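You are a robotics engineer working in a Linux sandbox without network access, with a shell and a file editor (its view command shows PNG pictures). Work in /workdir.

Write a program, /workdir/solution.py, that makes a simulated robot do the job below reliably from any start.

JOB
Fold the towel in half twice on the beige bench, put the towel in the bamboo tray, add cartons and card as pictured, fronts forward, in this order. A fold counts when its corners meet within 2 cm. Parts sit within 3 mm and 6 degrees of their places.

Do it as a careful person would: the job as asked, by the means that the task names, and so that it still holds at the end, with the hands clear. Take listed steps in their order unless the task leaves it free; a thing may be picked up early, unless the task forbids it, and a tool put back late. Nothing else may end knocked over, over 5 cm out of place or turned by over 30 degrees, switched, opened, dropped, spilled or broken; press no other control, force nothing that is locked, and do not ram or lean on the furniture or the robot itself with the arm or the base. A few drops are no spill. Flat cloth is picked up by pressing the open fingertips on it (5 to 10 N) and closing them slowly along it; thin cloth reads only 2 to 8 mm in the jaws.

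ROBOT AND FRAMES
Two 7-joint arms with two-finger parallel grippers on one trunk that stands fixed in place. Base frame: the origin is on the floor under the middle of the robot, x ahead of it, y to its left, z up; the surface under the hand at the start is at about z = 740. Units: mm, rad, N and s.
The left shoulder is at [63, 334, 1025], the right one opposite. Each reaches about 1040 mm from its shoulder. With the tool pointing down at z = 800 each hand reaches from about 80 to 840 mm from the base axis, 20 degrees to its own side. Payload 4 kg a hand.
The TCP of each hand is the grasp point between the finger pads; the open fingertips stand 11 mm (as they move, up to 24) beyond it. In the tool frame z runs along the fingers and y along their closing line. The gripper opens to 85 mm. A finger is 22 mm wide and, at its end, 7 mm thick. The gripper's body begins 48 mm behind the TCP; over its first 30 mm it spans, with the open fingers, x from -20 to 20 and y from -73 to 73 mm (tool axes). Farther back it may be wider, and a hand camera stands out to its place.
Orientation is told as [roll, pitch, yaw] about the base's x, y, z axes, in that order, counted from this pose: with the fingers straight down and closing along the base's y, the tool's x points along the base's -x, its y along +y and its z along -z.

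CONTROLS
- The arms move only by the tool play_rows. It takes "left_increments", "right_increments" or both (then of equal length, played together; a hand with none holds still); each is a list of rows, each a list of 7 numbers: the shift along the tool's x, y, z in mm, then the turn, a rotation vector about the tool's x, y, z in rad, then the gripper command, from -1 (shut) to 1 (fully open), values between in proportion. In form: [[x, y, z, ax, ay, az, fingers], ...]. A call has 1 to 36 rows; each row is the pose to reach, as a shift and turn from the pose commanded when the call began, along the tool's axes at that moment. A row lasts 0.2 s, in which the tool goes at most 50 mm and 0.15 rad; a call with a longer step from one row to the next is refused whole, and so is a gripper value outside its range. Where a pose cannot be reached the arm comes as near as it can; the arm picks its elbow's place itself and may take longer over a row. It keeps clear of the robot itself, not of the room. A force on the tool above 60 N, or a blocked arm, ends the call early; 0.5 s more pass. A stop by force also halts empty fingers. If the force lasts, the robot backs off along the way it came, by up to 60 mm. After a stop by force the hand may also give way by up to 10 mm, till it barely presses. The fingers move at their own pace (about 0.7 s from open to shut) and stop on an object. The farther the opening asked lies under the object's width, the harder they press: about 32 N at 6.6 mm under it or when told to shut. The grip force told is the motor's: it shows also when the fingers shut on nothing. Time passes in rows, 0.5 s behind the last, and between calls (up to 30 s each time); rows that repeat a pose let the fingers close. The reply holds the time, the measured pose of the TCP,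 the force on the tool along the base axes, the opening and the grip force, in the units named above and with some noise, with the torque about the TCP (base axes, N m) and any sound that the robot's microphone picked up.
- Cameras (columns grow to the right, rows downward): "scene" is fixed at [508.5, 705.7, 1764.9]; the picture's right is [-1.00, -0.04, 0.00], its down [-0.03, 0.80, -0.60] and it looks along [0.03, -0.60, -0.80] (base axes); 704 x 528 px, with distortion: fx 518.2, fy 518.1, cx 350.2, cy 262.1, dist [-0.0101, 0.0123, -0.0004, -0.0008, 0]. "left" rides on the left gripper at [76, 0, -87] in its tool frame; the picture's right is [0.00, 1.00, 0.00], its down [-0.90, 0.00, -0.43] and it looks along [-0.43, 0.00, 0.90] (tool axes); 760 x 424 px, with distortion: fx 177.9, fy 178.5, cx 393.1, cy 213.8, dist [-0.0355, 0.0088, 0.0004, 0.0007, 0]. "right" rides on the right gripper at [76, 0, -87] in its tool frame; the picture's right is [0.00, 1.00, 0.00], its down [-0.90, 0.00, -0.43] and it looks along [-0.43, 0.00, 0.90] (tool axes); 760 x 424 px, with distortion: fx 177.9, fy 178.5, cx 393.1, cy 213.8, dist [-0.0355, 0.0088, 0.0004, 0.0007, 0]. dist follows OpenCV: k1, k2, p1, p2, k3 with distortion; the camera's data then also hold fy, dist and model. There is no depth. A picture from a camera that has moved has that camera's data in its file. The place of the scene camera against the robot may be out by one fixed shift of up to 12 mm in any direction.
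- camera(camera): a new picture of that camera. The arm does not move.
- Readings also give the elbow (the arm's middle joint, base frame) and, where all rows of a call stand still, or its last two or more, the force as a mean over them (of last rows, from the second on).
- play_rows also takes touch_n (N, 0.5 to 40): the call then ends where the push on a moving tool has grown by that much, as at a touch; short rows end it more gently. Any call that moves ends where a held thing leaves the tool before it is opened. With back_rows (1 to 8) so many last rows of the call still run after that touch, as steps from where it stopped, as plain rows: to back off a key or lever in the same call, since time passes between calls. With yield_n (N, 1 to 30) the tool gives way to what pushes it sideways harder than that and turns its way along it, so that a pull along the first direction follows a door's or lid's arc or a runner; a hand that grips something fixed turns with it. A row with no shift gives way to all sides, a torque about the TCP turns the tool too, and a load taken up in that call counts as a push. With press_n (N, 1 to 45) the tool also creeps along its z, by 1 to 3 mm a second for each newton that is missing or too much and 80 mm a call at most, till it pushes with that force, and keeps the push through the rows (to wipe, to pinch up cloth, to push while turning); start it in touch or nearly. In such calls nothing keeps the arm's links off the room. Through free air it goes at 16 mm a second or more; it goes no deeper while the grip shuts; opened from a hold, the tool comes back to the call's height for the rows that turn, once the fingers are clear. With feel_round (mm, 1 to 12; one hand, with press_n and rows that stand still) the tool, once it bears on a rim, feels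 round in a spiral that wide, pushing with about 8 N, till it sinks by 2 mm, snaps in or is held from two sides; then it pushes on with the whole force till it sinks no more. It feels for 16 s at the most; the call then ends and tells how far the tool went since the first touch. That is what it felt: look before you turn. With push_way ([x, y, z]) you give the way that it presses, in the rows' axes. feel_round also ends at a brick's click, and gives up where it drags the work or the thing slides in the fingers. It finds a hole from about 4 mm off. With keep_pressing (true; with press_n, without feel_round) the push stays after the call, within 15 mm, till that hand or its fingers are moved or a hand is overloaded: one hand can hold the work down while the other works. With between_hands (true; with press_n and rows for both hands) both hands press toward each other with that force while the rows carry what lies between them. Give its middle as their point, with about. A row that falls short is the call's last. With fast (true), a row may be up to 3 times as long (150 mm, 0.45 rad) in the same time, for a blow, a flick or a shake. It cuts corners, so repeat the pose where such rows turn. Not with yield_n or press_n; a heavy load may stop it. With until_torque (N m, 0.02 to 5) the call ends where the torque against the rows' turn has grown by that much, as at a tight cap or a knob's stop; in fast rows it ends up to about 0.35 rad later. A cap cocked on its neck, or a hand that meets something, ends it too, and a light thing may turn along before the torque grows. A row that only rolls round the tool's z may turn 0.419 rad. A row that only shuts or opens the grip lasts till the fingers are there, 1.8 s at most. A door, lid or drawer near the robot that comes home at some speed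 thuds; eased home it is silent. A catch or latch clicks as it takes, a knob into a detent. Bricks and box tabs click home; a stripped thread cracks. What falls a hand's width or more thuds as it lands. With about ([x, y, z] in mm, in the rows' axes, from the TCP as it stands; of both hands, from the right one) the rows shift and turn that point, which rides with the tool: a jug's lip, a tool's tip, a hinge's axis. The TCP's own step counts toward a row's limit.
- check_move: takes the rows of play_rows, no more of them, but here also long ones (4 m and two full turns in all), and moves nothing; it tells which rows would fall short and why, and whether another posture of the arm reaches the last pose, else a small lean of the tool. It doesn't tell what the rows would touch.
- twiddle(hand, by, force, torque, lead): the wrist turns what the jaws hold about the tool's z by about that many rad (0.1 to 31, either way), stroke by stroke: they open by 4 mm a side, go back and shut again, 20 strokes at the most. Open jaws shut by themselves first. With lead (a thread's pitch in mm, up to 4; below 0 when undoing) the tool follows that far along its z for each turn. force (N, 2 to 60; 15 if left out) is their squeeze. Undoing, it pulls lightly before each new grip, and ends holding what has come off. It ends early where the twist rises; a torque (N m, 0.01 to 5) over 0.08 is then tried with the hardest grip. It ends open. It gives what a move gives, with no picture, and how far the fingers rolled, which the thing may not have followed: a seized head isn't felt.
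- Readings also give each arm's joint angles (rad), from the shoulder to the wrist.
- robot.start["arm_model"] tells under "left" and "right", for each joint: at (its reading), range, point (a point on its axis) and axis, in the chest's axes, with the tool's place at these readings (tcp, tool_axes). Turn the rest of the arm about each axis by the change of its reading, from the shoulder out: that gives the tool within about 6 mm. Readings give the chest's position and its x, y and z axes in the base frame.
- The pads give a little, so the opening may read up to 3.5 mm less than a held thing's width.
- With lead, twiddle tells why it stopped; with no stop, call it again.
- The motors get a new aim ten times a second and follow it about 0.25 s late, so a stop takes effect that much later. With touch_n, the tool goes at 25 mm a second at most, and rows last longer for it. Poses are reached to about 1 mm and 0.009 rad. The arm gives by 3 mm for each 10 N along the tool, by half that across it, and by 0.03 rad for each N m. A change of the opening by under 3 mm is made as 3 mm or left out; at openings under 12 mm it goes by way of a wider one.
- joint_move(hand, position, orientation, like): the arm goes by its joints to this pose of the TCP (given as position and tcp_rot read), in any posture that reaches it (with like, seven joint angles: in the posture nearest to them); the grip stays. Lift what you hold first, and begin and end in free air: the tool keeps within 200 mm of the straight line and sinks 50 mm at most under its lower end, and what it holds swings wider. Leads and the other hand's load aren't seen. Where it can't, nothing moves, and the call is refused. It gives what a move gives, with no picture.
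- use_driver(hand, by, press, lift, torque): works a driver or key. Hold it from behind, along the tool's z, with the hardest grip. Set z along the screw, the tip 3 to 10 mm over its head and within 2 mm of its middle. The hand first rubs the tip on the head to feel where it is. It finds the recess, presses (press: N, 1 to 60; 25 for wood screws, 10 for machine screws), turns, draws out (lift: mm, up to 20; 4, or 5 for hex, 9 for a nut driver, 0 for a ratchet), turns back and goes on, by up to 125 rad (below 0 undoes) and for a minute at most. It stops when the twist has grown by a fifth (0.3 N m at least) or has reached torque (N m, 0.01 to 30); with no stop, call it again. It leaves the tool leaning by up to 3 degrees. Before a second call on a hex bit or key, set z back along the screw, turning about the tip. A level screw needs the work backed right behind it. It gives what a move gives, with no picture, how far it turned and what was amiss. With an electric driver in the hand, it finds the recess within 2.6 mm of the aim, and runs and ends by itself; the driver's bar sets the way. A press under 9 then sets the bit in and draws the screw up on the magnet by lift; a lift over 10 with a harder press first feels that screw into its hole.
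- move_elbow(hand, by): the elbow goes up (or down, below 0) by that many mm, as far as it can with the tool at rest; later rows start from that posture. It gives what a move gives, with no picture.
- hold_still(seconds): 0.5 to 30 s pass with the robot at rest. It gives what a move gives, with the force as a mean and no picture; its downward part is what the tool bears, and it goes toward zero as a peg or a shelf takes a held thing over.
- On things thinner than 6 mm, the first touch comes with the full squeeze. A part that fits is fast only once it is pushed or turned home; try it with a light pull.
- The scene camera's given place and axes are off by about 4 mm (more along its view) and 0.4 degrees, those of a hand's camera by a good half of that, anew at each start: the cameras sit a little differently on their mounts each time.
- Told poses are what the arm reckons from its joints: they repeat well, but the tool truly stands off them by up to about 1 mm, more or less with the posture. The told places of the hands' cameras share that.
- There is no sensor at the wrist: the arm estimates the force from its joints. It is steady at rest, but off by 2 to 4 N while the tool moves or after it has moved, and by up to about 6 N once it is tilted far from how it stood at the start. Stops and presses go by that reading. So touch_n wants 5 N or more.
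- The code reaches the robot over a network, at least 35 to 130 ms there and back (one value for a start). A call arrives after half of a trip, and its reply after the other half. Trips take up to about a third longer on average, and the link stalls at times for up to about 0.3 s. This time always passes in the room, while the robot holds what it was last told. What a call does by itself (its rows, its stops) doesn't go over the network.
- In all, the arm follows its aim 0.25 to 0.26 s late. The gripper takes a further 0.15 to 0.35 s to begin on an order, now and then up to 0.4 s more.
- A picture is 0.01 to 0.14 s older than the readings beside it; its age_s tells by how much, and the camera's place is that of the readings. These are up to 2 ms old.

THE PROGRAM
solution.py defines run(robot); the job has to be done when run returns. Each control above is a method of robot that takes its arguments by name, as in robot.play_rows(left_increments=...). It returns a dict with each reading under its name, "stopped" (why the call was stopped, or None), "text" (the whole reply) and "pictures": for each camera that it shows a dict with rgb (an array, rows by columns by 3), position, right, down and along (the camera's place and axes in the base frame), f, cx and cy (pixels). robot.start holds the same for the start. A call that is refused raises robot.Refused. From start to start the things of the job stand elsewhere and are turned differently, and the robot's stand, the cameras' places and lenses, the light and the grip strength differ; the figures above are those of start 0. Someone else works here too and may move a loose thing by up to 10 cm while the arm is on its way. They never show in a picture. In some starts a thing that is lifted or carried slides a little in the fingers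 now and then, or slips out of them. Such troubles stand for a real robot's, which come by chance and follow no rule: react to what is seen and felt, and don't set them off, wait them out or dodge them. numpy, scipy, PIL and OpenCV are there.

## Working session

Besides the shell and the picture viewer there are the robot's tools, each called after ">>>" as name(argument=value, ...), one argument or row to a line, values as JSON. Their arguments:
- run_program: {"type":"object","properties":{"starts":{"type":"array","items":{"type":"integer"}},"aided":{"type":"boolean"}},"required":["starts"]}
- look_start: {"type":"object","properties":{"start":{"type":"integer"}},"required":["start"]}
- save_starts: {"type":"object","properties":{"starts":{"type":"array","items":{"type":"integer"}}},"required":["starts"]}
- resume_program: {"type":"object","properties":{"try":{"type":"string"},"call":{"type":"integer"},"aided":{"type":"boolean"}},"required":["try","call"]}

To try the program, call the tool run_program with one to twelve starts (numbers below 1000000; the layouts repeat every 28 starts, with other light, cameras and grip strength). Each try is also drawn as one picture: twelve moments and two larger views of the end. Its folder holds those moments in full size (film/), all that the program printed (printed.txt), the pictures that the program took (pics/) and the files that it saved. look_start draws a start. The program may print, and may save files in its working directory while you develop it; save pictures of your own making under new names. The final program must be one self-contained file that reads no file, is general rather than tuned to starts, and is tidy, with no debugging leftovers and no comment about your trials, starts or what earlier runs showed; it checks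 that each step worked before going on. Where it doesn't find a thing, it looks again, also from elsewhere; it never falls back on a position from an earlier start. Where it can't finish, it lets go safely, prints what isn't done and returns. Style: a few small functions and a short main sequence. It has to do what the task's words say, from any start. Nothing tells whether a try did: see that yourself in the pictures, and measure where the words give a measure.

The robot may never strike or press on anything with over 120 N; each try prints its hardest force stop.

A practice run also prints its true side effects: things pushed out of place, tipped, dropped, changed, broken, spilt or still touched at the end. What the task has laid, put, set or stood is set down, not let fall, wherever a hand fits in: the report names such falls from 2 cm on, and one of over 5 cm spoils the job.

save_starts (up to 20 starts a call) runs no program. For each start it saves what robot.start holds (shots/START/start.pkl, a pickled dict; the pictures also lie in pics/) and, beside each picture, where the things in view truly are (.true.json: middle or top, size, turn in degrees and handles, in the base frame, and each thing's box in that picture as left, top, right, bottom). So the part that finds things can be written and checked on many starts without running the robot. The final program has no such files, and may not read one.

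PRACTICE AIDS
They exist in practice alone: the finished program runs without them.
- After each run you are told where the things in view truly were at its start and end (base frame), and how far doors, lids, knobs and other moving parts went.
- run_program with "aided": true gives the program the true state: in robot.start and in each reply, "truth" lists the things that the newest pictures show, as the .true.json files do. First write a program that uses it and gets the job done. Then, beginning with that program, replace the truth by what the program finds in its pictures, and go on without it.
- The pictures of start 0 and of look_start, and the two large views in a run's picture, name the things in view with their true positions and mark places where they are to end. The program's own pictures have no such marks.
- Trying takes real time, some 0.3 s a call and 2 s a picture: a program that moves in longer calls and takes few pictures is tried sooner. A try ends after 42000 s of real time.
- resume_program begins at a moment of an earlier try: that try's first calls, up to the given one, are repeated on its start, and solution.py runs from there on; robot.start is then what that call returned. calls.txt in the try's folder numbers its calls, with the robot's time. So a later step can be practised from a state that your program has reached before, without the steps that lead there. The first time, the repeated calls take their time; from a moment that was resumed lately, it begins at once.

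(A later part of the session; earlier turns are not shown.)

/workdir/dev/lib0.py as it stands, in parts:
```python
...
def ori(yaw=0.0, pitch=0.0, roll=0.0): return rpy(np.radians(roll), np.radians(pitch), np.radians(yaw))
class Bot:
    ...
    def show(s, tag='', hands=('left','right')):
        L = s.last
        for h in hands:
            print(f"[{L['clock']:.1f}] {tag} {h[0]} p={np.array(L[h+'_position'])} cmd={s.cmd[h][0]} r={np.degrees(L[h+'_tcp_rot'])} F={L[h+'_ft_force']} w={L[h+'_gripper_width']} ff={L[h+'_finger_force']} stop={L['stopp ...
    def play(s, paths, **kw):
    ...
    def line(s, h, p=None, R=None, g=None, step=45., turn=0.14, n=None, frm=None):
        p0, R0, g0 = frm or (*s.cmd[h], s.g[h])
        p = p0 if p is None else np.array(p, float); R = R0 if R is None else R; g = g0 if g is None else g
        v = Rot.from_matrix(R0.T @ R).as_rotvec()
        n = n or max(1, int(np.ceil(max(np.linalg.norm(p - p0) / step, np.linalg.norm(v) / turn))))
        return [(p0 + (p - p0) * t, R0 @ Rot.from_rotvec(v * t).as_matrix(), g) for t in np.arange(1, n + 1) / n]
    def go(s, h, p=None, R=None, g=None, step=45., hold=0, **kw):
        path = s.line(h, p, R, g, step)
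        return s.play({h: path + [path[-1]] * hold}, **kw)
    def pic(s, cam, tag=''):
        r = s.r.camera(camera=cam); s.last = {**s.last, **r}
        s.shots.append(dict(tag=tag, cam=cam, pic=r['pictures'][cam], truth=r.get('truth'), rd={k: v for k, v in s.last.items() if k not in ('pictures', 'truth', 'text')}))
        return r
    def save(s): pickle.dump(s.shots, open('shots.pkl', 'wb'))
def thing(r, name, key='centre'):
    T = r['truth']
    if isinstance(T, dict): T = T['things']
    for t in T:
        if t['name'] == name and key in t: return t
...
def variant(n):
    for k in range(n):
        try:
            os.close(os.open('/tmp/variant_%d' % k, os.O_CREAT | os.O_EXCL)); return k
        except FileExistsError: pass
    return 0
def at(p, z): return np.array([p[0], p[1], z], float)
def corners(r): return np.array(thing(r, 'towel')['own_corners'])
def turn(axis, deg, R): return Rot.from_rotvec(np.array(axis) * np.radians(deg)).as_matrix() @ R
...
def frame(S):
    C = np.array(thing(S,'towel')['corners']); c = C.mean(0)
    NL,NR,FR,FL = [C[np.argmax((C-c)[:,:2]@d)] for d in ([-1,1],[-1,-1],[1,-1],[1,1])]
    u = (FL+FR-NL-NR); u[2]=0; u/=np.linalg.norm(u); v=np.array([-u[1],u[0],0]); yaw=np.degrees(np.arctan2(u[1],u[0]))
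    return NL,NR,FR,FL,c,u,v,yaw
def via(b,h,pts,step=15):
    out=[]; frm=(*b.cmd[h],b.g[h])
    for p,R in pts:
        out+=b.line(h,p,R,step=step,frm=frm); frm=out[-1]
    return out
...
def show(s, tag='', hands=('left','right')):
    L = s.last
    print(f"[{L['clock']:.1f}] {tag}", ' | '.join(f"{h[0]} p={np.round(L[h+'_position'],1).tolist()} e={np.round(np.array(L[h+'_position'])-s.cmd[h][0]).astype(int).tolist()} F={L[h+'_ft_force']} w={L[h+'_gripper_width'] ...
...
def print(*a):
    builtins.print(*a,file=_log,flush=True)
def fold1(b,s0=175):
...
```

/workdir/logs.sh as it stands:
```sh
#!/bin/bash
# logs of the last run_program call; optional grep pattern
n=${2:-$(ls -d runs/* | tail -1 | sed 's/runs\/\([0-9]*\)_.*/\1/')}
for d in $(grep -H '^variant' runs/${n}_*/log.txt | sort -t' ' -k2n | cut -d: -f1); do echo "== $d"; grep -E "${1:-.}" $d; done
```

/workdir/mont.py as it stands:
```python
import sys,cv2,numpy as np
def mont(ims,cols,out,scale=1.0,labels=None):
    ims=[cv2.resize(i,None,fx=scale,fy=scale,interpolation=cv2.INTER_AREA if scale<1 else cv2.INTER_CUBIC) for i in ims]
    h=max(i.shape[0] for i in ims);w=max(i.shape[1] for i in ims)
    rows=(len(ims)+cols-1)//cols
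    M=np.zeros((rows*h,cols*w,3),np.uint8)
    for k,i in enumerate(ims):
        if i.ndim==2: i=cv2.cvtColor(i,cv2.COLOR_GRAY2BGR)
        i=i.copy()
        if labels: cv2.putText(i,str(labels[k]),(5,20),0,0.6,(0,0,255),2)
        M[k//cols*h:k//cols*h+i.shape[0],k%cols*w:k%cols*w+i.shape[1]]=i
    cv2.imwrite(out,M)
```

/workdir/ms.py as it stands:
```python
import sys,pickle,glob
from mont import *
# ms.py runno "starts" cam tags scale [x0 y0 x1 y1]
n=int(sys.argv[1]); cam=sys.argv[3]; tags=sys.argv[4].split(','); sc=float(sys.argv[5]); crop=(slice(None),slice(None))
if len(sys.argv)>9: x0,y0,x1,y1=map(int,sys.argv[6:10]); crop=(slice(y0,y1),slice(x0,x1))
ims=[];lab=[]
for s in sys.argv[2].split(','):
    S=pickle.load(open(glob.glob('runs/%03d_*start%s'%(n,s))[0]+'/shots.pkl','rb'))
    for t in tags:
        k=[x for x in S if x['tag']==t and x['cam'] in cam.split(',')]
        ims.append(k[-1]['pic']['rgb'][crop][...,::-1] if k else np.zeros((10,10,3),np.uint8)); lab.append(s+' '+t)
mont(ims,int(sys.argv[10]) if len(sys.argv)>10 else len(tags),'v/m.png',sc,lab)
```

View /workdir/v/right.png

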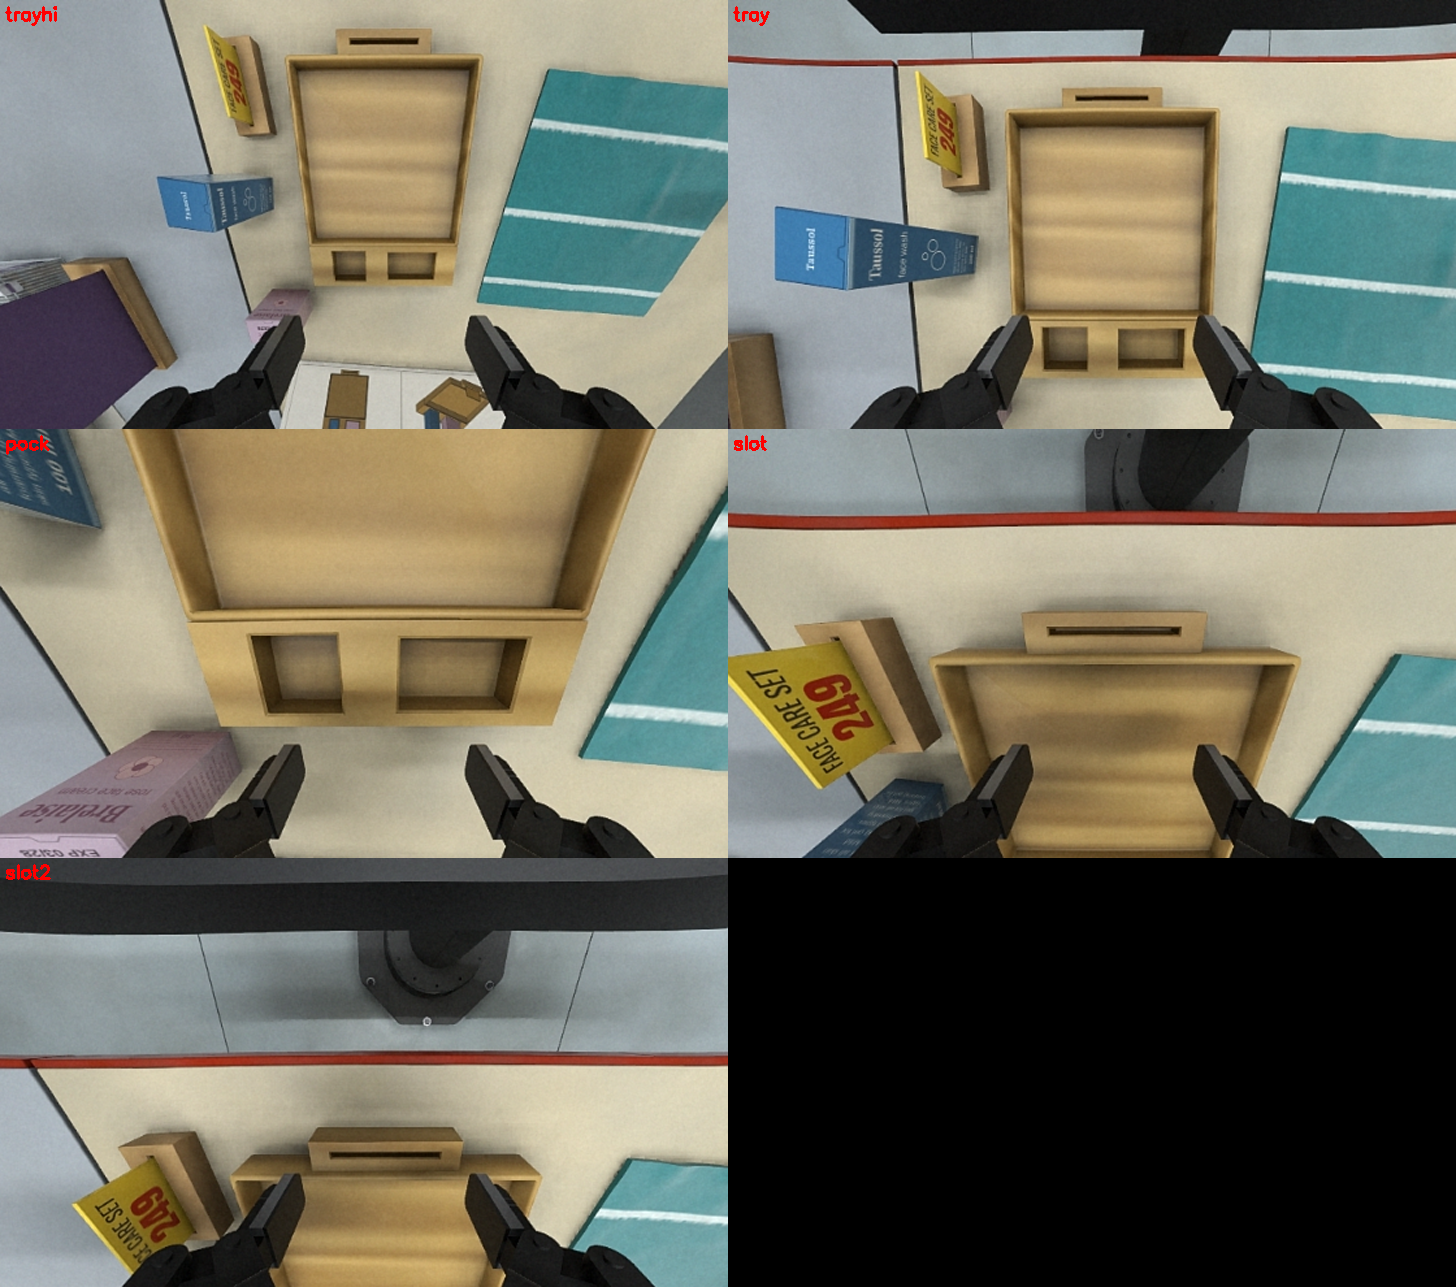

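```bash
cd /workdir && cat >> dev/lib0.py <<'E'
def gap(b,tag,cam='scene',u=None):
    b.pic(cam,tag); T=thing(b.last,'towel')
    if not T: print(tag,'not seen'); return
    O=np.array(T['own_corners'],float); o=O[np.argsort(O[:,2],kind='stable')]
    d=max(np.linalg.norm(p[:2]-q[:2]) for p in O for q in O)
    C=np.array(T['corners'])[:,:2]
    print(tag,'GAP %.0f'%d,'rel',(O-[*O[1,:2],740]).astype(int).tolist(),'top',T['top_z'],'sides',[int(np.linalg.norm(C[i]-C[i-1])) for i in range(4)],'c',C.mean(0).astype(int).tolist(),'open',T.get('lies_open'))
def grab(b,h,pc,R,W,F=8,tip=(0,0,23.5),z0=None):
    tcp=lambda p:p-R@tip
    b.go(h,tcp(at(pc,860)),R,W)
    b.go(h,tcp(at(pc,z0 or pc[2]+6)),R); pw=[float(a) for a in R.T@[0,0,-1]]
    b.play({h:b.line(h,n=7)},press_n=F,push_way=pw); b.show('press',[h])
    gs=list(np.linspace(W,14,int(np.ceil((W-14)/9))+1)[1:])+[0,0]
    b.play({h:[(*b.cmd[h],g) for g in gs]},press_n=F,push_way=pw); b.show('close',[h])
E
cat > dev/e7.py <<'E'
def run(robot):
    t00=time.time()
    b = Bot(robot); S = robot.start; V=variant(12)
    print('variant',V,time.ctime())
    tray=np.array(thing(S,'bamboo tray','top')['top'])
    fold1(b)
    NL,NR,FR,FL,c,u,v,yaw=frame(b.last)
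    O=corners(b.last); far=[O[np.argsort(O[:,1])[k]].mean(0) for k in ([2,3],[0,1])]
    NL,NR,FL,FR=[at(p,743) for p in (NL,NR,far[0],far[1])]
    h='left'
    b.play({'right':b.line('right',[330,-520,1000],ori(-90,0),85)})
    e0=(NL+FL)/2; e1=(NR+FR)/2; L=np.linalg.norm(e1-e0)
    if V<6:
        W,F,al,be,off=[(40,8,45,35,0),(40,8,45,35,0),(40,8,45,35,10),(40,8,45,35,-10),(40,8,45,45,0),(40,8,55,35,0)][V]
        R0=ori(yaw+90); e0=e0+u*off; e1=e1+u*off
        def tcp(pc,R): return pc-R@[-11,0,23.5]
        pc=at(e0-v*12,746); R=turn(u,-al,R0)
        grab(b,h,pc,R,W,F,(-11,0,23.5))
        Lp=L-24-20
        def arc(t):
            R=turn(u,-al+(al+be)*min(1,t/2.2),R0)
            return tcp(at(pc-v*Lp/2*(1-np.cos(t)),748+(Lp/2-10)*np.sin(t)),R),R,0
        R=turn(u,be,R0); end=tcp(at(e1+v*(12+15+26),785),R)
        path=[arc(t) for t in np.linspace(0.1,2.5,19)]
        b.play({h:path+b.line(h,end,R,step=15,frm=path[-1])}); b.show('lay',[h]); gap(b,'lay2')
        b.play({h:b.line(h,g=50,n=1)})
        b.go(h,b.cmd[h][0]+[0,0,100]-v*50,step=30)
    else:
        W,tl,off=[(42,70,0),(42,70,0),(50,70,0),(42,55,0),(42,80,0),(42,70,20)][V-6]
        R0=ori(yaw+180); pc=at((e0+e1)/2+u*off,748)
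        b.go(h,at(pc,900),ori(yaw+135)); b.go(h,at(pc,900),R0)
        grab(b,h,pc,R0,W)
        R=turn(u,-tl,R0)
        b.play({h:via(b,h,[(at(pc,935),R0),(at(pc-v*130,925),R)],30)}); b.show('tilt',[h]); gap(b,'hang')
        b.play({h:via(b,h,[(at(pc-v*110,890),R),(at(pc-v*50,865),R),(at(pc-v*10,845),R),(at(pc+v*100,788),R)],18)}); b.show('lay',[h]); gap(b,'lay2')
        b.play({h:b.line(h,g=28,n=1)})
        b.play({h:via(b,h,[(at(pc+v*150,795),R),(at(pc+v*150,900),R),(at(pc+v*50,900),R0),(at(pc+v*50,900),ori(yaw+90))],30)})
    gap(b,'end2')
    NL,NR,FR,FL,c,u,v,yaw=frame(b.last)
    b.go(h,at(c-v*60,880),ori(yaw+90),85); b.pic('left','end2')
    T=V%6; X=np.array([1.,0,0]); Y=np.array([0,1.,0])
    if T in (0,1,2):
        W=[70,55,70][T]; dy=90 if T<2 else 180
        inn=20 if T<2 else 45
        pc=at((NR+FR)/2+v*inn,762); R=ori(yaw+dy); b.go(h,at(pc,900),ori(yaw+(90+dy)/2))
        grab(b,h,pc,R,W,10); z=b.cmd[h][0][2]; gap(b,'pinch3')
        goal=tray-Y*(80-inn); R1=ori(dy)
        b.play({h:via(b,h,[(at(pc,860),R),(at(tray+Y*150,860),R1),(at(goal,850),R1),(at(goal,z+12),R1)],20)}); b.show('in',[h]); gap(b,'in')
    elif T==3:
        W=80; pc=at(c,762); R=ori(yaw+90)
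        grab(b,h,pc,R,W,10); z=b.cmd[h][0][2]; gap(b,'pinch3')
        R1=ori(90)
        b.play({h:via(b,h,[(at(pc,900),R),(at(tray,900),R1),(at(tray,z+12),R1)],20)}); b.show('in',[h]); gap(b,'in')
    else:
        W=45; pc=at((NL+FL)/2-v*22,764); R=ori(yaw+90)
        if T==5: R=turn(u,-35,R)
        grab(b,h,pc,R,W,8,(-11 if T==5 else 0,0,23.5)); z=b.cmd[h][0][2]; gap(b,'pinch3')
        R1=turn(X,-35 if T==5 else 0,ori(90)); o=Y*(22 if T==5 else 0)
        b.play({h:via(b,h,[(at(pc-v*60,950),R),(at(tray-Y*100+o,950),R1),(at(tray-Y*95+o,905),R1),(at(tray-Y*50+o,875),R1),(at(tray+Y*65+o,z+12),R1)],20)}); b.show('in',[h]); gap(b,'in')
    b.play({h:b.line(h,g=W,n=2)})
    b.go(h,at(b.cmd[h][0],900),step=30)
    gap(b,'end3'); print('tray',tray)
    b.go(h,at(tray-Y*60,885),ori(90),85); b.pic('left','end3')
    b.save(); print(time.time()-t00)
E
cat dev/lib0.py dev/e7.py > solution.py; rm -f /tmp/variant_*
```

```text
(no output)
```

>>> run_program(
  starts=[18,46,74,102,130,158,186,214,242,270,298,326],
  aided=true,
)

```text
start 18: the program ran to its end; ended at 70 s after 34 calls; force stops 0; side effects: none; picture: runs/011_start18/film.png
truly, at the start (base frame, mm): towel middle [516.0, 166.0, 743.0], its own corners [[350.0, 314.0, 745.0], [367.0, 0.0, 743.0], [684.0, 20.0, 743.0], [666.0, 332.0, 743.0]], 100% lying open; beige bench top [715.0, 70.0, 740.0], turned -90.0 degrees; bamboo tray top [473.0, -152.0, 745.0], turned -90.0 degrees; price card middle [388.0, -304.0, 776.0], turned -175.0 degrees; small cream carton middle [583.0, -331.0, 785.0], turned 16.0 degrees; large wash carton middle [489.0, -342.0, 807.0], turned 11.0 degrees; bamboo tray middle [494.0, -152.0, 755.0], turned -90.0 degrees; price card rest middle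 [388.0, -304.0, 751.0], turned -175.0 degrees; header card middle [715.0, -589.0, 841.0], turned 0.0 degrees; leaflet middle [869.0, -140.0, 873.0], turned -104.0 degrees; card rest middle [715.0, -610.0, 755.0], turned 0.0 degrees
truly, at the end (base frame, mm): towel middle [478.0, -166.0, 766.0], its own corners [[529.0, -216.0, 752.0], [452.0, -129.0, 748.0], [480.0, -250.0, 766.0], [529.0, -245.0, 748.0]], 22% lying open; beige bench top [715.0, 70.0, 740.0], turned -90.0 degrees; price card middle [388.0, -304.0, 776.0], turned -175.0 degrees; small cream carton middle [583.0, -331.0, 785.0], turned 16.0 degrees; large wash carton middle [489.0, -342.0, 807.0], turned 11.0 degrees; bamboo tray middle [494.0, -152.0, 755.0], turned -90.0 degrees; price card rest middle [388.0, -304.0, 751.0], turned -175.0 degrees; header card middle [715.0, -589.0, 841.0], turned 0.0 degrees; leaflet middle [869.0, -140.0, 873.0], turned -104.0 degrees; new bud box middle [630.0, -735.0, 778.0], turned -86.0 degrees

start 46: the program ran to its end; ended at 70 s after 33 calls; force stops 0; side effects: none; picture: runs/011_start46/film.png
truly, at the start (base frame, mm): towel middle [516.0, 166.0, 743.0], its own corners [[350.0, 314.0, 745.0], [367.0, 0.0, 743.0], [684.0, 20.0, 743.0], [665.0, 332.0, 743.0]], 100% lying open; beige bench top [715.0, 70.0, 740.0], turned -90.0 degrees; bamboo tray top [473.0, -152.0, 745.0], turned -90.0 degrees; price card middle [388.0, -304.0, 776.0], turned -175.0 degrees; small cream carton middle [583.0, -331.0, 785.0], turned 16.0 degrees; large wash carton middle [489.0, -341.0, 807.0], turned 11.0 degrees; price card rest middle [388.0, -304.0, 751.0], turned -175.0 degrees; bamboo tray middle [494.0, -152.0, 755.0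], turned -90.0 degrees
truly, at the end (base frame, mm): towel middle [463.0, -148.0, 770.0], its own corners [[533.0, -137.0, 750.0], [483.0, -247.0, 748.0], [482.0, -250.0, 753.0], [490.0, -165.0, 782.0]], 19% lying open; beige bench top [715.0, 70.0, 740.0], turned -90.0 degrees; price card middle [388.0, -304.0, 776.0], turned -175.0 degrees; small cream carton middle [583.0, -331.0, 785.0], turned 16.0 degrees; large wash carton middle [489.0, -341.0, 807.0], turned 11.0 degrees; bamboo tray middle [494.0, -152.0, 755.0], turned -90.0 degrees; price card rest middle [388.0, -304.0, 751.0], turned -175.0 degrees; leaflet middle [869.0, -140.0, 873.0], turned -104.0 degrees; header card middle [715.0, -589.0, 841.0], turned 0.0 degrees; new bud box middle [630.0, -735.0, 778.0], turned -86.0 degrees

start 74: the program ran to its end; ended at 73 s after 34 calls; force stops 0; side effects: none; picture: runs/011_start74/film.png
truly, at the start (base frame, mm): towel middle [516.0, 166.0, 743.0], its own corners [[350.0, 314.0, 745.0], [367.0, 0.0, 743.0], [684.0, 20.0, 743.0], [665.0, 332.0, 743.0]], 100% lying open; beige bench top [715.0, 70.0, 740.0], turned -90.0 degrees; bamboo tray top [473.0, -152.0, 745.0], turned -90.0 degrees; price card middle [388.0, -304.0, 776.0], turned -175.0 degrees; small cream carton middle [583.0, -331.0, 785.0], turned 16.0 degrees; large wash carton middle [489.0, -341.0, 807.0], turned 11.0 degrees; price card rest middle [388.0, -304.0, 751.0], turned -175.0 degrees; bamboo tray middle [494.0, -152.0, 755.0], turned -90.0 degrees; header card middle [715.0, -589.0, 841.0], turned 0.0 degrees; card rest middle [715.0, -610.0, 755.0], turned 0.0 degrees; leaflet middle [869.0, -140.0, 873.0], turned -104.0 degrees
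truly, at the end (base frame, mm): towel middle [475.0, -180.0, 766.0], its own corners [[525.0, -246.0, 781.0], [542.0, -218.0, 748.0], [542.0, -250.0, 753.0], [505.0, -250.0, 761.0]], 21% lying open; beige bench top [715.0, 70.0, 740.0], turned -90.0 degrees; bamboo tray top [473.0, -152.0, 745.0], turned -90.0 degrees; price card middle [388.0, -304.0, 776.0], turned -175.0 degrees; small cream carton middle [583.0, -331.0, 785.0], turned 16.0 degrees; large wash carton middle [489.0, -341.0, 807.0], turned 11.0 degrees; bamboo tray middle [494.0, -152.0, 755.0], turned -90.0 degrees; price card rest middle [388.0, -304.0, 751.0], turned -175.0 degrees; leaflet middle [869.0, -140.0, 873.0], turned -104.0 degrees; header card middle [715.0, -589.0, 841.0], turned 0.0 degrees; new bud box middle [630.0, -735.0, 778.0], turned -86.0 degrees

start 102: the program ran to its end; ended at 66 s after 34 calls; force stops 0; side effects: none; picture: runs/011_start102/film.png
truly, at the start (base frame, mm): towel middle [516.0, 166.0, 743.0], its own corners [[350.0, 314.0, 745.0], [367.0, 0.0, 743.0], [684.0, 20.0, 743.0], [665.0, 332.0, 743.0]], 100% lying open; beige bench top [715.0, 70.0, 740.0], turned -90.0 degrees; bamboo tray top [473.0, -152.0, 745.0], turned -90.0 degrees; price card middle [388.0, -304.0, 776.0], turned -175.0 degrees; small cream carton middle [583.0, -331.0, 785.0], turned 16.0 degrees; large wash carton middle [489.0, -341.0, 807.0], turned 11.0 degrees; price card rest middle [388.0, -304.0, 751.0], turned -175.0 degrees; bamboo tray middle [494.0, -152.0, 755.0], turned -90.0 degrees; header card middle [715.0, -589.0, 841.0], turned 0.0 degrees
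truly, at the end (base frame, mm): towel middle [484.0, -163.0, 765.0], its own corners [[551.0, -221.0, 766.0], [487.0, -212.0, 748.0], [503.0, -222.0, 748.0], [545.0, -240.0, 752.0]], 22% lying open; beige bench top [715.0, 70.0, 740.0], turned -90.0 degrees; bamboo tray top [473.0, -152.0, 745.0], turned -90.0 degrees; price card middle [388.0, -304.0, 776.0], turned -175.0 degrees; small cream carton middle [583.0, -331.0, 785.0], turned 16.0 degrees; large wash carton middle [489.0, -341.0, 807.0], turned 11.0 degrees; bamboo tray middle [494.0, -152.0, 755.0], turned -90.0 degrees; price card rest middle [388.0, -304.0, 751.0], turned -175.0 degrees; leaflet middle [869.0, -140.0, 873.0], turned -104.0 degrees; header card middle [715.0, -589.0, 841.0], turned 0.0 degrees; new bud box middle [630.0, -735.0, 778.0], turned -86.0 degrees

start 130: the program ran to its end; ended at 65 s after 34 calls; force stops 0; side effects: none; picture: runs/011_start130/film.png
truly, at the start (base frame, mm): towel middle [516.0, 166.0, 743.0], its own corners [[350.0, 314.0, 745.0], [367.0, 0.0, 743.0], [684.0, 20.0, 743.0], [665.0, 332.0, 743.0]], 100% lying open; beige bench top [715.0, 70.0, 740.0], turned -90.0 degrees; bamboo tray top [473.0, -152.0, 745.0], turned -90.0 degrees; price card middle [388.0, -304.0, 776.0], turned -175.0 degrees; small cream carton middle [583.0, -331.0, 785.0], turned 16.0 degrees; large wash carton middle [489.0, -341.0, 807.0], turned 11.0 degrees; price card rest middle [388.0, -304.0, 751.0], turned -175.0 degrees; bamboo tray middle [494.0, -152.0, 755.0], turned -90.0 degrees
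truly, at the end (base frame, mm): towel middle [474.0, -174.0, 767.0], its own corners [[537.0, -234.0, 764.0], [488.0, -236.0, 748.0], [498.0, -239.0, 748.0], [533.0, -250.0, 760.0]], 21% lying open; beige bench top [715.0, 70.0, 740.0], turned -90.0 degrees; bamboo tray top [473.0, -152.0, 745.0], turned -90.0 degrees; price card middle [388.0, -304.0, 776.0], turned -175.0 degrees; small cream carton middle [583.0, -331.0, 785.0], turned 16.0 degrees; large wash carton middle [489.0, -341.0, 807.0], turned 11.0 degrees; bamboo tray middle [494.0, -152.0, 755.0], turned -90.0 degrees; price card rest middle [388.0, -304.0, 751.0], turned -175.0 degrees; leaflet middle [869.0, -140.0, 873.0], turned -104.0 degrees; header card middle [715.0, -589.0, 841.0], turned 0.0 degrees; new bud box middle [630.0, -735.0, 778.0], turned -86.0 degrees

start 158: the program ran to its end; ended at 82 s after 38 calls; force stops 0; side effects: none; picture: runs/011_start158/film.png
truly, at the start (base frame, mm): towel middle [516.0, 166.0, 743.0], its own corners [[350.0, 314.0, 745.0], [367.0, 0.0, 743.0], [684.0, 20.0, 743.0], [666.0, 332.0, 743.0]], 100% lying open; beige bench top [715.0, 70.0, 740.0], turned -90.0 degrees; bamboo tray top [473.0, -152.0, 745.0], turned -90.0 degrees; price card middle [388.0, -304.0, 776.0], turned -175.0 degrees; small cream carton middle [583.0, -331.0, 785.0], turned 16.0 degrees; large wash carton middle [489.0, -342.0, 807.0], turned 11.0 degrees; price card rest middle [388.0, -304.0, 751.0], turned -175.0 degrees; bamboo tray middle [494.0, -152.0, 755.0], turned -90.0 degrees; header card middle [715.0, -589.0, 841.0], turned 0.0 degrees; leaflet middle [869.0, -140.0, 873.0], turned -104.0 degrees
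truly, at the end (base frame, mm): towel middle [477.0, -128.0, 771.0], its own corners [[489.0, -140.0, 747.0], [486.0, -235.0, 753.0], [525.0, -201.0, 748.0], [512.0, -116.0, 747.0]], 20% lying open; beige bench top [715.0, 70.0, 740.0], turned -90.0 degrees; price card middle [388.0, -304.0, 776.0], turned -175.0 degrees; small cream carton middle [583.0, -331.0, 785.0], turned 16.0 degrees; large wash carton middle [489.0, -342.0, 807.0], turned 11.0 degrees; bamboo tray middle [494.0, -152.0, 755.0], turned -90.0 degrees; price card rest middle [388.0, -304.0, 751.0], turned -175.0 degrees; leaflet middle [869.0, -140.0, 873.0], turned -104.0 degrees; header card middle [715.0, -589.0, 841.0], turned 0.0 degrees; new bud box middle [630.0, -735.0, 778.0], turned -86.0 degrees

start 186: the program ran to its end; ended at 78 s after 38 calls; force stops 0; side effects: none; picture: runs/011_start186/film.png
truly, at the start (base frame, mm): towel middle [516.0, 166.0, 743.0], its own corners [[350.0, 314.0, 745.0], [367.0, 0.0, 743.0], [684.0, 20.0, 743.0], [665.0, 332.0, 743.0]], 100% lying open; beige bench top [715.0, 70.0, 740.0], turned -90.0 degrees; bamboo tray top [473.0, -152.0, 745.0], turned -90.0 degrees; price card middle [388.0, -304.0, 776.0], turned -175.0 degrees; small cream carton middle [583.0, -331.0, 785.0], turned 16.0 degrees; large wash carton middle [489.0, -341.0, 807.0], turned 11.0 degrees; price card rest middle [388.0, -304.0, 751.0], turned -175.0 degrees; bamboo tray middle [494.0, -152.0, 755.0], turned -90.0 degrees
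truly, at the end (base frame, mm): towel middle [475.0, -171.0, 767.0], its own corners [[530.0, -239.0, 748.0], [538.0, -245.0, 753.0], [536.0, -243.0, 761.0], [462.0, -205.0, 747.0]], 20% lying open; beige bench top [715.0, 70.0, 740.0], turned -90.0 degrees; bamboo tray top [473.0, -152.0, 745.0], turned -90.0 degrees; price card middle [388.0, -304.0, 776.0], turned -175.0 degrees; small cream carton middle [583.0, -331.0, 785.0], turned 16.0 degrees; large wash carton middle [489.0, -341.0, 807.0], turned 11.0 degrees; bamboo tray middle [494.0, -152.0, 755.0], turned -90.0 degrees; price card rest middle [388.0, -304.0, 751.0], turned -175.0 degrees; leaflet middle [869.0, -140.0, 873.0], turned -104.0 degrees; header card middle [715.0, -589.0, 841.0], turned 0.0 degrees; new bud box middle [630.0, -735.0, 778.0], turned -86.0 degrees

start 214: the program ran to its end; ended at 82 s after 37 calls; force stops 0; side effects: none; picture: runs/011_start214/film.png
truly, at the start (base frame, mm): towel middle [516.0, 166.0, 743.0], its own corners [[350.0, 314.0, 745.0], [367.0, 0.0, 743.0], [684.0, 20.0, 743.0], [665.0, 332.0, 743.0]], 100% lying open; beige bench top [715.0, 70.0, 740.0], turned -90.0 degrees; bamboo tray top [473.0, -152.0, 745.0], turned -90.0 degrees; price card middle [388.0, -304.0, 776.0], turned -175.0 degrees; small cream carton middle [583.0, -331.0, 785.0], turned 16.0 degrees; large wash carton middle [489.0, -341.0, 807.0], turned 11.0 degrees; bamboo tray middle [494.0, -152.0, 755.0], turned -90.0 degrees; price card rest middle [388.0, -304.0, 751.0], turned -175.0 degrees
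truly, at the end (base frame, mm): towel middle [463.0, -150.0, 766.0], its own corners [[508.0, -218.0, 748.0], [531.0, -231.0, 748.0], [533.0, -230.0, 753.0], [496.0, -204.0, 747.0]], 23% lying open; beige bench top [715.0, 70.0, 740.0], turned -90.0 degrees; price card middle [388.0, -304.0, 776.0], turned -175.0 degrees; small cream carton middle [583.0, -331.0, 785.0], turned 16.0 degrees; large wash carton middle [489.0, -341.0, 807.0], turned 11.0 degrees; bamboo tray middle [494.0, -152.0, 755.0], turned -90.0 degrees; price card rest middle [388.0, -304.0, 751.0], turned -175.0 degrees; leaflet middle [869.0, -140.0, 873.0], turned -104.0 degrees; header card middle [715.0, -589.0, 841.0], turned 0.0 degrees; new bud box middle [630.0, -735.0, 778.0], turned -86.0 degrees

start 242: the program ran to its end; ended at 77 s after 38 calls; force stops 0; side effects: none; picture: runs/011_start242/film.png
truly, at the start (base frame, mm): towel middle [516.0, 166.0, 743.0], its own corners [[350.0, 314.0, 745.0], [367.0, 0.0, 743.0], [684.0, 20.0, 743.0], [665.0, 332.0, 743.0]], 100% lying open; beige bench top [715.0, 70.0, 740.0], turned -90.0 degrees; bamboo tray top [473.0, -152.0, 745.0], turned -90.0 degrees; price card middle [388.0, -304.0, 776.0], turned -175.0 degrees; small cream carton middle [583.0, -331.0, 785.0], turned 16.0 degrees; large wash carton middle [489.0, -341.0, 807.0], turned 11.0 degrees; price card rest middle [388.0, -304.0, 751.0], turned -175.0 degrees; bamboo tray middle [494.0, -152.0, 755.0], turned -90.0 degrees; header card middle [715.0, -589.0, 841.0], turned 0.0 degrees; leaflet middle [869.0, -140.0, 873.0], turned -104.0 degrees; card rest middle [715.0, -610.0, 755.0], turned 0.0 degrees
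truly, at the end (base frame, mm): towel middle [467.0, -163.0, 765.0], its own corners [[515.0, -236.0, 748.0], [524.0, -242.0, 751.0], [535.0, -234.0, 757.0], [499.0, -216.0, 748.0]], 23% lying open; beige bench top [715.0, 70.0, 740.0], turned -90.0 degrees; price card middle [388.0, -304.0, 776.0], turned -175.0 degrees; small cream carton middle [583.0, -331.0, 785.0], turned 16.0 degrees; large wash carton middle [489.0, -341.0, 807.0], turned 11.0 degrees; bamboo tray middle [494.0, -152.0, 755.0], turned -90.0 degrees; price card rest middle [388.0, -304.0, 751.0], turned -175.0 degrees; leaflet middle [869.0, -140.0, 873.0], turned -104.0 degrees; header card middle [715.0, -589.0, 841.0], turned 0.0 degrees; new bud box middle [630.0, -735.0, 778.0], turned -86.0 degrees

start 270: the program ran to its end; ended at 81 s after 38 calls; force stops 0; side effects: none; picture: runs/011_start270/film.png
truly, at the start (base frame, mm): towel middle [516.0, 166.0, 743.0], its own corners [[350.0, 314.0, 745.0], [367.0, 0.0, 743.0], [684.0, 20.0, 743.0], [665.0, 332.0, 743.0]], 100% lying open; beige bench top [715.0, 70.0, 740.0], turned -90.0 degrees; bamboo tray top [473.0, -152.0, 745.0], turned -90.0 degrees; price card middle [388.0, -304.0, 776.0], turned -175.0 degrees; small cream carton middle [583.0, -331.0, 785.0], turned 16.0 degrees; large wash carton middle [489.0, -341.0, 807.0], turned 11.0 degrees; price card rest middle [388.0, -304.0, 751.0], turned -175.0 degrees; bamboo tray middle [494.0, -152.0, 755.0], turned -90.0 degrees; leaflet middle [869.0, -140.0, 873.0], turned -104.0 degrees; header card middle [715.0, -589.0, 841.0], turned 0.0 degrees
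truly, at the end (base frame, mm): towel middle [473.0, -126.0, 762.0], its own corners [[534.0, -207.0, 748.0], [528.0, -211.0, 755.0], [558.0, -187.0, 748.0], [488.0, -196.0, 748.0]], 24% lying open; beige bench top [715.0, 70.0, 740.0], turned -90.0 degrees; bamboo tray top [473.0, -149.0, 745.0], turned -90.0 degrees; price card middle [388.0, -304.0, 776.0], turned -175.0 degrees; small cream carton middle [583.0, -331.0, 785.0], turned 16.0 degrees; large wash carton middle [489.0, -341.0, 807.0], turned 11.0 degrees; bamboo tray middle [493.0, -149.0, 755.0], turned -90.0 degrees; price card rest middle [388.0, -304.0, 751.0], turned -175.0 degrees; leaflet middle [869.0, -140.0, 873.0], turned -104.0 degrees; header card middle [715.0, -589.0, 841.0], turned 0.0 degrees; new bud box middle [630.0, -735.0, 778.0], turned -86.0 degrees

start 298: the program ran to its end; ended at 79 s after 38 calls; force stops 0; side effects: none; picture: runs/011_start298/film.png
truly, at the start (base frame, mm): towel middle [516.0, 166.0, 743.0], its own corners [[350.0, 314.0, 745.0], [367.0, 0.0, 743.0], [684.0, 20.0, 743.0], [665.0, 332.0, 743.0]], 100% lying open; beige bench top [715.0, 70.0, 740.0], turned -90.0 degrees; bamboo tray top [473.0, -152.0, 745.0], turned -90.0 degrees; price card middle [388.0, -304.0, 776.0], turned -175.0 degrees; small cream carton middle [583.0, -331.0, 785.0], turned 16.0 degrees; large wash carton middle [489.0, -341.0, 807.0], turned 11.0 degrees; price card rest middle [388.0, -304.0, 751.0], turned -175.0 degrees; bamboo tray middle [494.0, -152.0, 755.0], turned -90.0 degrees; header card middle [715.0, -589.0, 841.0], turned 0.0 degrees; leaflet middle [869.0, -140.0, 873.0], turned -104.0 degrees
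truly, at the end (base frame, mm): towel middle [472.0, -182.0, 766.0], its own corners [[530.0, -231.0, 748.0], [522.0, -246.0, 748.0], [550.0, -237.0, 761.0], [538.0, -219.0, 748.0]], 20% lying open; beige bench top [715.0, 70.0, 740.0], turned -90.0 degrees; bamboo tray top [473.0, -152.0, 745.0], turned -90.0 degrees; price card middle [388.0, -304.0, 776.0], turned -175.0 degrees; small cream carton middle [583.0, -331.0, 785.0], turned 16.0 degrees; large wash carton middle [489.0, -341.0, 807.0], turned 11.0 degrees; bamboo tray middle [494.0, -152.0, 755.0], turned -90.0 degrees; price card rest middle [388.0, -304.0, 751.0], turned -175.0 degrees; leaflet middle [869.0, -140.0, 873.0], turned -104.0 degrees; header card middle [715.0, -589.0, 841.0], turned 0.0 degrees; new bud box middle [630.0, -735.0, 778.0], turned -86.0 degrees

start 326: the program ran to its end; ended at 72 s after 34 calls; force stops 0; side effects: none; picture: runs/011_start326/film.png
truly, at the start (base frame, mm): towel middle [516.0, 166.0, 743.0], its own corners [[350.0, 314.0, 745.0], [367.0, 0.0, 743.0], [684.0, 20.0, 743.0], [665.0, 332.0, 743.0]], 100% lying open; beige bench top [715.0, 70.0, 740.0], turned -90.0 degrees; bamboo tray top [473.0, -152.0, 745.0], turned -90.0 degrees; price card middle [388.0, -304.0, 776.0], turned -175.0 degrees; small cream carton middle [583.0, -331.0, 785.0], turned 16.0 degrees; large wash carton middle [489.0, -341.0, 807.0], turned 11.0 degrees; price card rest middle [388.0, -304.0, 751.0], turned -175.0 degrees; bamboo tray middle [494.0, -152.0, 755.0], turned -90.0 degrees
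truly, at the end (base frame, mm): towel middle [472.0, -126.0, 765.0], its own corners [[529.0, -187.0, 758.0], [497.0, -99.0, 748.0], [491.0, -215.0, 751.0], [497.0, -213.0, 752.0]], 23% lying open; beige bench top [715.0, 70.0, 740.0], turned -90.0 degrees; price card middle [388.0, -304.0, 776.0], turned -175.0 degrees; small cream carton middle [583.0, -331.0, 785.0], turned 16.0 degrees; large wash carton middle [489.0, -341.0, 807.0], turned 11.0 degrees; bamboo tray middle [494.0, -150.0, 755.0], turned -90.0 degrees; price card rest middle [388.0, -304.0, 751.0], turned -175.0 degrees; leaflet middle [869.0, -140.0, 873.0], turned -104.0 degrees; header card middle [715.0, -589.0, 841.0], turned 0.0 degrees; new bud box middle [630.0, -735.0, 778.0], turned -86.0 degrees
```

```bash
cd /workdir; ./logs.sh 'variant|end2|end3|close|tilt|NOTE|^fold1' | cut -c1-190 | sed 's/F=.*w=/w=/' | awk '!/close l.*\| r/' | cut -c1-170; o=$(./logs.sh variant | grep == | sed 's/.*start\([0-9]*\).*/\1/' | paste -sd,); echo $o; python3 ms.py 11 $o left end2,end3 0.8 200 10 600 280 6
```

```text
== runs/011_start130/log.txt
variant 0 Sun Dec 27 22:14:45 2026
[8.9] close l p=[511.6,292.4,767.3] e=[0,0,0] w=3.9 ff=26.7 
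fold1 [[555, 327, 743], [573, 8, 743], [579, 9, 750], [563, 326, 748]] top 755.0 out [[405, 317, 754], [421, 1, 753], [579, 9, 750], [563, 326, 748]]
[33.5] close l p=[481.2,318.3,771.2] e=[0,0,0] w=7.3 ff=22.6 
end2 GAP 22 rel [[-8, 4, 24], [0, 0, 3], [6, 1, 10], [-10, -14, 15]] top 772.0 sides [151, 147, 167, 153] c [493, 90] open 0.27
[53.4] close l p=[498.8,34.3,777.4] e=[0,0,0] w=19.5 ff=24.6 
end3 GAP 49 rel [[49, 2, 24], [0, 0, 8], [10, -3, 8], [45, -14, 20]] top 800.0 sides [151, 116, 132, 147] c [467, -177] open 0.21
== runs/011_start102/log.txt
variant 1 Sun Dec 27 22:14:45 2026
[12.6] close l p=[511.5,293.3,767.1] e=[0,0,0] w=5.1 ff=6.7 
fold1 [[560, 325, 743], [569, 5, 743], [577, 7, 750], [565, 324, 748]] top 754.0 out [[407, 316, 753], [419, 2, 753], [577, 7, 750], [565, 324, 748]]
[36.3] close l p=[484.7,316.3,771.1] e=[0,0,0] w=7.6 ff=21.0 
end2 GAP 22 rel [[-2, 1, 24], [0, 0, 3], [7, 2, 9], [-6, -16, 14]] top 773.0 sides [152, 149, 149, 168] c [491, 80] open 0.27
[55.0] close l p=[493.9,20.3,775.5] e=[0,0,0] w=15.6 ff=29.4 
end3 GAP 65 rel [[64, -9, 26], [0, 0, 8], [16, -10, 8], [58, -28, 12]] top 796.0 sides [152, 128, 132, 157] c [474, -167] open 0.22
== runs/011_start74/log.txt
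variant 2 Sun Dec 27 22:14:45 2026
[13.2] close l p=[512.3,292.4,767.8] e=[0,0,0] w=5.0 ff=7.2 
fold1 [[551, 330, 743], [577, 12, 743], [584, 12, 749], [560, 328, 747]] top 756.0 out [[403, 316, 755], [425, 1, 749], [584, 12, 749], [560, 328, 747]]
[38.7] close l p=[488.3,320.4,769.9] e=[0,0,0] w=7.9 ff=29.1 
end2 GAP 25 rel [[-11, -3, 25], [0, 0, 3], [6, 1, 10], [-11, -18, 15]] top 784.0 sides [160, 151, 158, 142] c [501, 83] open 0.26
[59.5] close l p=[504.3,56.1,780.6] e=[0,0,0] w=19.1 ff=30.0 
end3 GAP 49 rel [[-17, -28, 41], [0, 0, 8], [0, -32, 13], [-37, -32, 21]] top 802.0 sides [153, 125, 125, 130] c [474, -182] open 0.21
== runs/011_start46/log.txt
variant 3 Sun Dec 27 22:14:46 2026
[12.8] close l p=[512.1,293.3,767.3] e=[0,0,0] w=5.1 ff=6.0 
fold1 [[556, 326, 743], [572, 7, 743], [579, 9, 750], [563, 325, 748]] top 755.0 out [[405, 315, 754], [421, 1, 754], [579, 9, 750], [563, 325, 748]]
[40.8] close l p=[472.8,316.3,769.0] e=[0,0,0] w=6.1 ff=8.1 
end2 GAP 185 rel [[45, 179, 4], [0, 0, 3], [7, 2, 10], [-30, 95, 29]] top 786.0 sides [174, 153, 158, 221] c [497, 103] open 0.35
[58.0] close l p=[500.1,102.7,777.7] e=[0,0,0] w=21.1 ff=31.9 
end3 GAP 124 rel [[50, 110, 10], [0, 0, 8], [-1, -3, 13], [7, 82, 42]] top 808.0 sides [149, 96, 190, 67] c [455, -149] open 0.19
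== runs/011_start18/log.txt
variant 4 Sun Dec 27 22:14:46 2026
[13.2] close l p=[512.4,293.1,767.1] e=[0,0,0] w=5.8 ff=6.3 
fold1 [[556, 327, 743], [571, 7, 743], [578, 8, 749], [562, 325, 748]] top 755.0 out [[404, 316, 753], [419, 2, 752], [578, 8, 749], [562, 325, 748]]
[37.9] close l p=[480.3,317.7,769.9] e=[0,0,0] w=7.7 ff=28.2 
end2 GAP 18 rel [[-6, 11, 24], [0, 0, 3], [7, 1, 9], [-7, -7, 16]] top 771.0 sides [152, 155, 159, 154] c [494, 85] open 0.26
[56.6] close l p=[494.2,140.4,776.4] e=[0,0,0] w=11.5 ff=28.1 
NOTE ['left hand out of reach, approached as far as the arm can: row 27 (row 27: joint 4 at its end (1 is at the shoulder); short by 20.0 mm and 0.0 rad)']
end3 GAP 139 rel [[77, -87, 12], [0, 0, 8], [28, -121, 26], [77, -116, 8]] top 801.0 sides [144, 143, 116, 189] c [473, -167] open 0.22
NOTE ['left hand out of reach, approached as far as the arm can: row 2 (row 2: joint 4 at its end (1 is at the shoulder); short by 33.0 mm and 0.0 rad)']
== runs/011_start326/log.txt
variant 5 Sun Dec 27 22:14:47 2026
[13.6] close l p=[512.3,292.4,767.7] e=[0,0,0] w=4.1 ff=27.3 
fold1 [[551, 329, 743], [575, 11, 743], [582, 12, 750], [560, 329, 747]] top 755.0 out [[403, 317, 755], [424, 1, 753], [582, 12, 750], [560, 329, 747]]
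[38.2] close l p=[477.4,323.1,768.3] e=[0,0,0] w=6.7 ff=25.0 
end2 GAP 21 rel [[-5, 14, 24], [0, 0, 3], [7, 1, 10], [-8, -7, 16]] top 772.0 sides [151, 151, 159, 157] c [496, 89] open 0.27
[56.6] close l p=[493.0,149.3,775.7] e=[0,0,0] w=10.7 ff=25.4 
end3 GAP 116 rel [[32, -88, 18], [0, 0, 8], [-6, -116, 11], [0, -114, 12]] top 801.0 sides [154, 132, 127, 134] c [471, -124] open 0.23
== runs/011_start186/log.txt
variant 6 Sun Dec 27 22:15:35 2026
[12.6] close l p=[512.7,292.8,767.7] e=[0,0,0] w=5.5 ff=4.9 
fold1 [[552, 330, 743], [578, 11, 743], [584, 12, 749], [559, 329, 748]] top 755.0 out [[402, 315, 754], [426, 2, 753], [584, 12, 749], [559, 329, 748]]
[39.0] close l p=[492.6,163.8,770.7] e=[0,0,0] w=8.4 ff=30.5 
[42.6] tilt l p=[501.0,36.2,920.2] e=[0,1,-5] w=6.5 ff=24.4 
end2 GAP 25 rel [[-2, 10, 6], [0, 0, 10], [-4, 6, 21], [3, 25, 3]] top 793.0 sides [154, 153, 133, 166] c [489, 171] open 0.25
[66.0] close l p=[491.2,112.0,777.0] e=[0,0,0] w=18.4 ff=33.0 
end3 GAP 86 rel [[-8, 6, 8], [0, 0, 13], [-2, 2, 21], [-76, 40, 7]] top 802.0 sides [158, 133, 121, 135] c [476, -179] open 0.2
== runs/011_start242/log.txt
variant 7 Sun Dec 27 22:15:42 2026
[12.8] close l p=[512.9,292.7,767.3] e=[0,0,0] w=5.6 ff=6.0 
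fold1 [[552, 329, 743], [573, 11, 743], [578, 12, 750], [560, 329, 748]] top 760.0 out [[402, 317, 754], [420, 3, 755], [578, 12, 750], [560, 329, 748]]
[39.3] close l p=[487.7,164.6,770.9] e=[0,0,0] w=8.8 ff=26.9 
[42.9] tilt l p=[498.5,36.1,920.5] e=[2,1,-4] w=6.4 ff=20.5 
end2 GAP 28 rel [[-4, 9, 4], [0, 0, 8], [-5, 6, 20], [0, 28, 4]] top 789.0 sides [156, 154, 132, 167] c [487, 172] open 0.25
[65.4] close l p=[490.7,112.4,777.8] e=[0,0,0] w=15.2 ff=26.1 
end3 GAP 40 rel [[-9, 6, 8], [0, 0, 11], [11, 8, 17], [-25, 26, 8]] top 798.0 sides [159, 144, 121, 148] c [466, -167] open 0.23
== runs/011_start298/log.txt
variant 8 Sun Dec 27 22:15:43 2026
[12.7] close l p=[511.4,292.2,768.1] e=[0,0,0] w=4.8 ff=8.5 
fold1 [[554, 327, 743], [570, 8, 743], [578, 9, 749], [561, 326, 748]] top 756.0 out [[403, 317, 755], [419, 1, 753], [578, 9, 749], [561, 326, 748]]
[39.3] close l p=[489.4,163.3,772.0] e=[0,0,0] w=9.0 ff=28.6 
[43.0] tilt l p=[494.9,34.0,920.4] e=[0,1,-5] w=8.0 ff=26.4 
end2 GAP 30 rel [[7, 12, 8], [0, 0, 10], [12, 13, 21], [17, 25, 5]] top 777.0 sides [154, 152, 144, 154] c [489, 182] open 0.26
[65.6] close l p=[491.3,151.1,777.3] e=[0,0,0] w=19.5 ff=29.2 
end3 GAP 31 rel [[8, 15, 8], [0, 0, 8], [28, 9, 21], [16, 27, 8]] top 796.0 sides [157, 124, 156, 113] c [474, -179] open 0.2
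== runs/011_start214/log.txt
variant 9 Sun Dec 27 22:15:43 2026
[17.2] close l p=[512.6,293.0,767.3] e=[0,0,0] w=5.3 ff=6.4 
fold1 [[551, 330, 743], [574, 11, 743], [579, 12, 749], [560, 329, 747]] top 756.0 out [[402, 317, 755], [420, 3, 750], [579, 12, 749], [560, 329, 747]]
[43.6] close l p=[489.3,164.7,770.2] e=[0,0,0] w=7.7 ff=37.8 
[47.0] tilt l p=[496.7,35.5,919.5] e=[0,0,-6] w=6.5 ff=33.0 
end2 GAP 29 rel [[0, 10, 5], [0, 0, 8], [3, 4, 18], [6, 28, 4]] top 780.0 sides [154, 155, 131, 168] c [490, 177] open 0.25
[69.1] close l p=[489.6,177.2,778.1] e=[0,0,0] w=18.9 ff=39.5 
end3 GAP 45 rel [[-23, 13, 8], [0, 0, 8], [2, 1, 13], [-35, 27, 7]] top 800.0 sides [148, 148, 128, 155] c [464, -156] open 0.23
== runs/011_start158/log.txt
variant 10 Sun Dec 27 22:15:43 2026
[13.3] close l p=[512.6,292.5,767.4] e=[0,0,0] w=4.9 ff=10.2 
fold1 [[555, 328, 743], [578, 10, 743], [585, 12, 750], [560, 328, 748]] top 759.0 out [[404, 315, 759], [427, 1, 753], [585, 12, 750], [560, 328, 748]]
[41.0] close l p=[493.6,163.7,770.5] e=[0,0,0] w=8.4 ff=19.3 
[44.8] tilt l p=[502.4,35.4,921.8] e=[0,1,-3] w=6.5 ff=13.8 
end2 GAP 79 rel [[50, 46, 10], [0, 0, 3], [37, 24, 9], [57, 54, 4]] top 771.0 sides [155, 153, 154, 166] c [482, 173] open 0.29
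[67.0] close l p=[484.7,231.5,776.8] e=[0,0,0] w=7.6 ff=33.4 
NOTE ['left hand out of reach, approached as far as the arm can: row 32 (row 32: joint 4 at its end (1 is at the shoulder); short by 19.0 mm and 0.0 rad)']
end3 GAP 122 rel [[3, 95, 7], [0, 0, 13], [39, 34, 8], [26, 119, 7]] top 814.0 sides [149, 108, 131, 141] c [480, -134] open 0.2
== runs/011_start270/log.txt
variant 11 Sun Dec 27 22:15:44 2026
[12.6] close l p=[512.1,293.2,767.4] e=[0,0,0] w=4.8 ff=10.3 
fold1 [[558, 326, 743], [571, 7, 743], [578, 8, 749], [565, 325, 748]] top 759.0 out [[406, 316, 754], [419, 3, 753], [578, 8, 749], [565, 325, 748]]
[40.0] close l p=[511.0,163.3,770.6] e=[0,0,0] w=7.6 ff=36.6 
[43.6] tilt l p=[515.2,34.6,921.7] e=[-1,1,-3] w=6.5 ff=31.1 
end2 GAP 33 rel [[1, 12, 8], [0, 0, 13], [23, 24, 15], [-3, 15, 3]] top 776.0 sides [154, 153, 155, 147] c [507, 176] open 0.27
[65.5] close l p=[491.3,232.3,777.9] e=[0,0,0] w=11.2 ff=36.6 
end3 GAP 71 rel [[6, 4, 8], [0, 0, 15], [30, 24, 8], [-40, 15, 8]] top 783.0 sides [150, 141, 156, 129] c [478, -125] open 0.24
130,102,74,46,18,326,186,242,298,214,158,270
```

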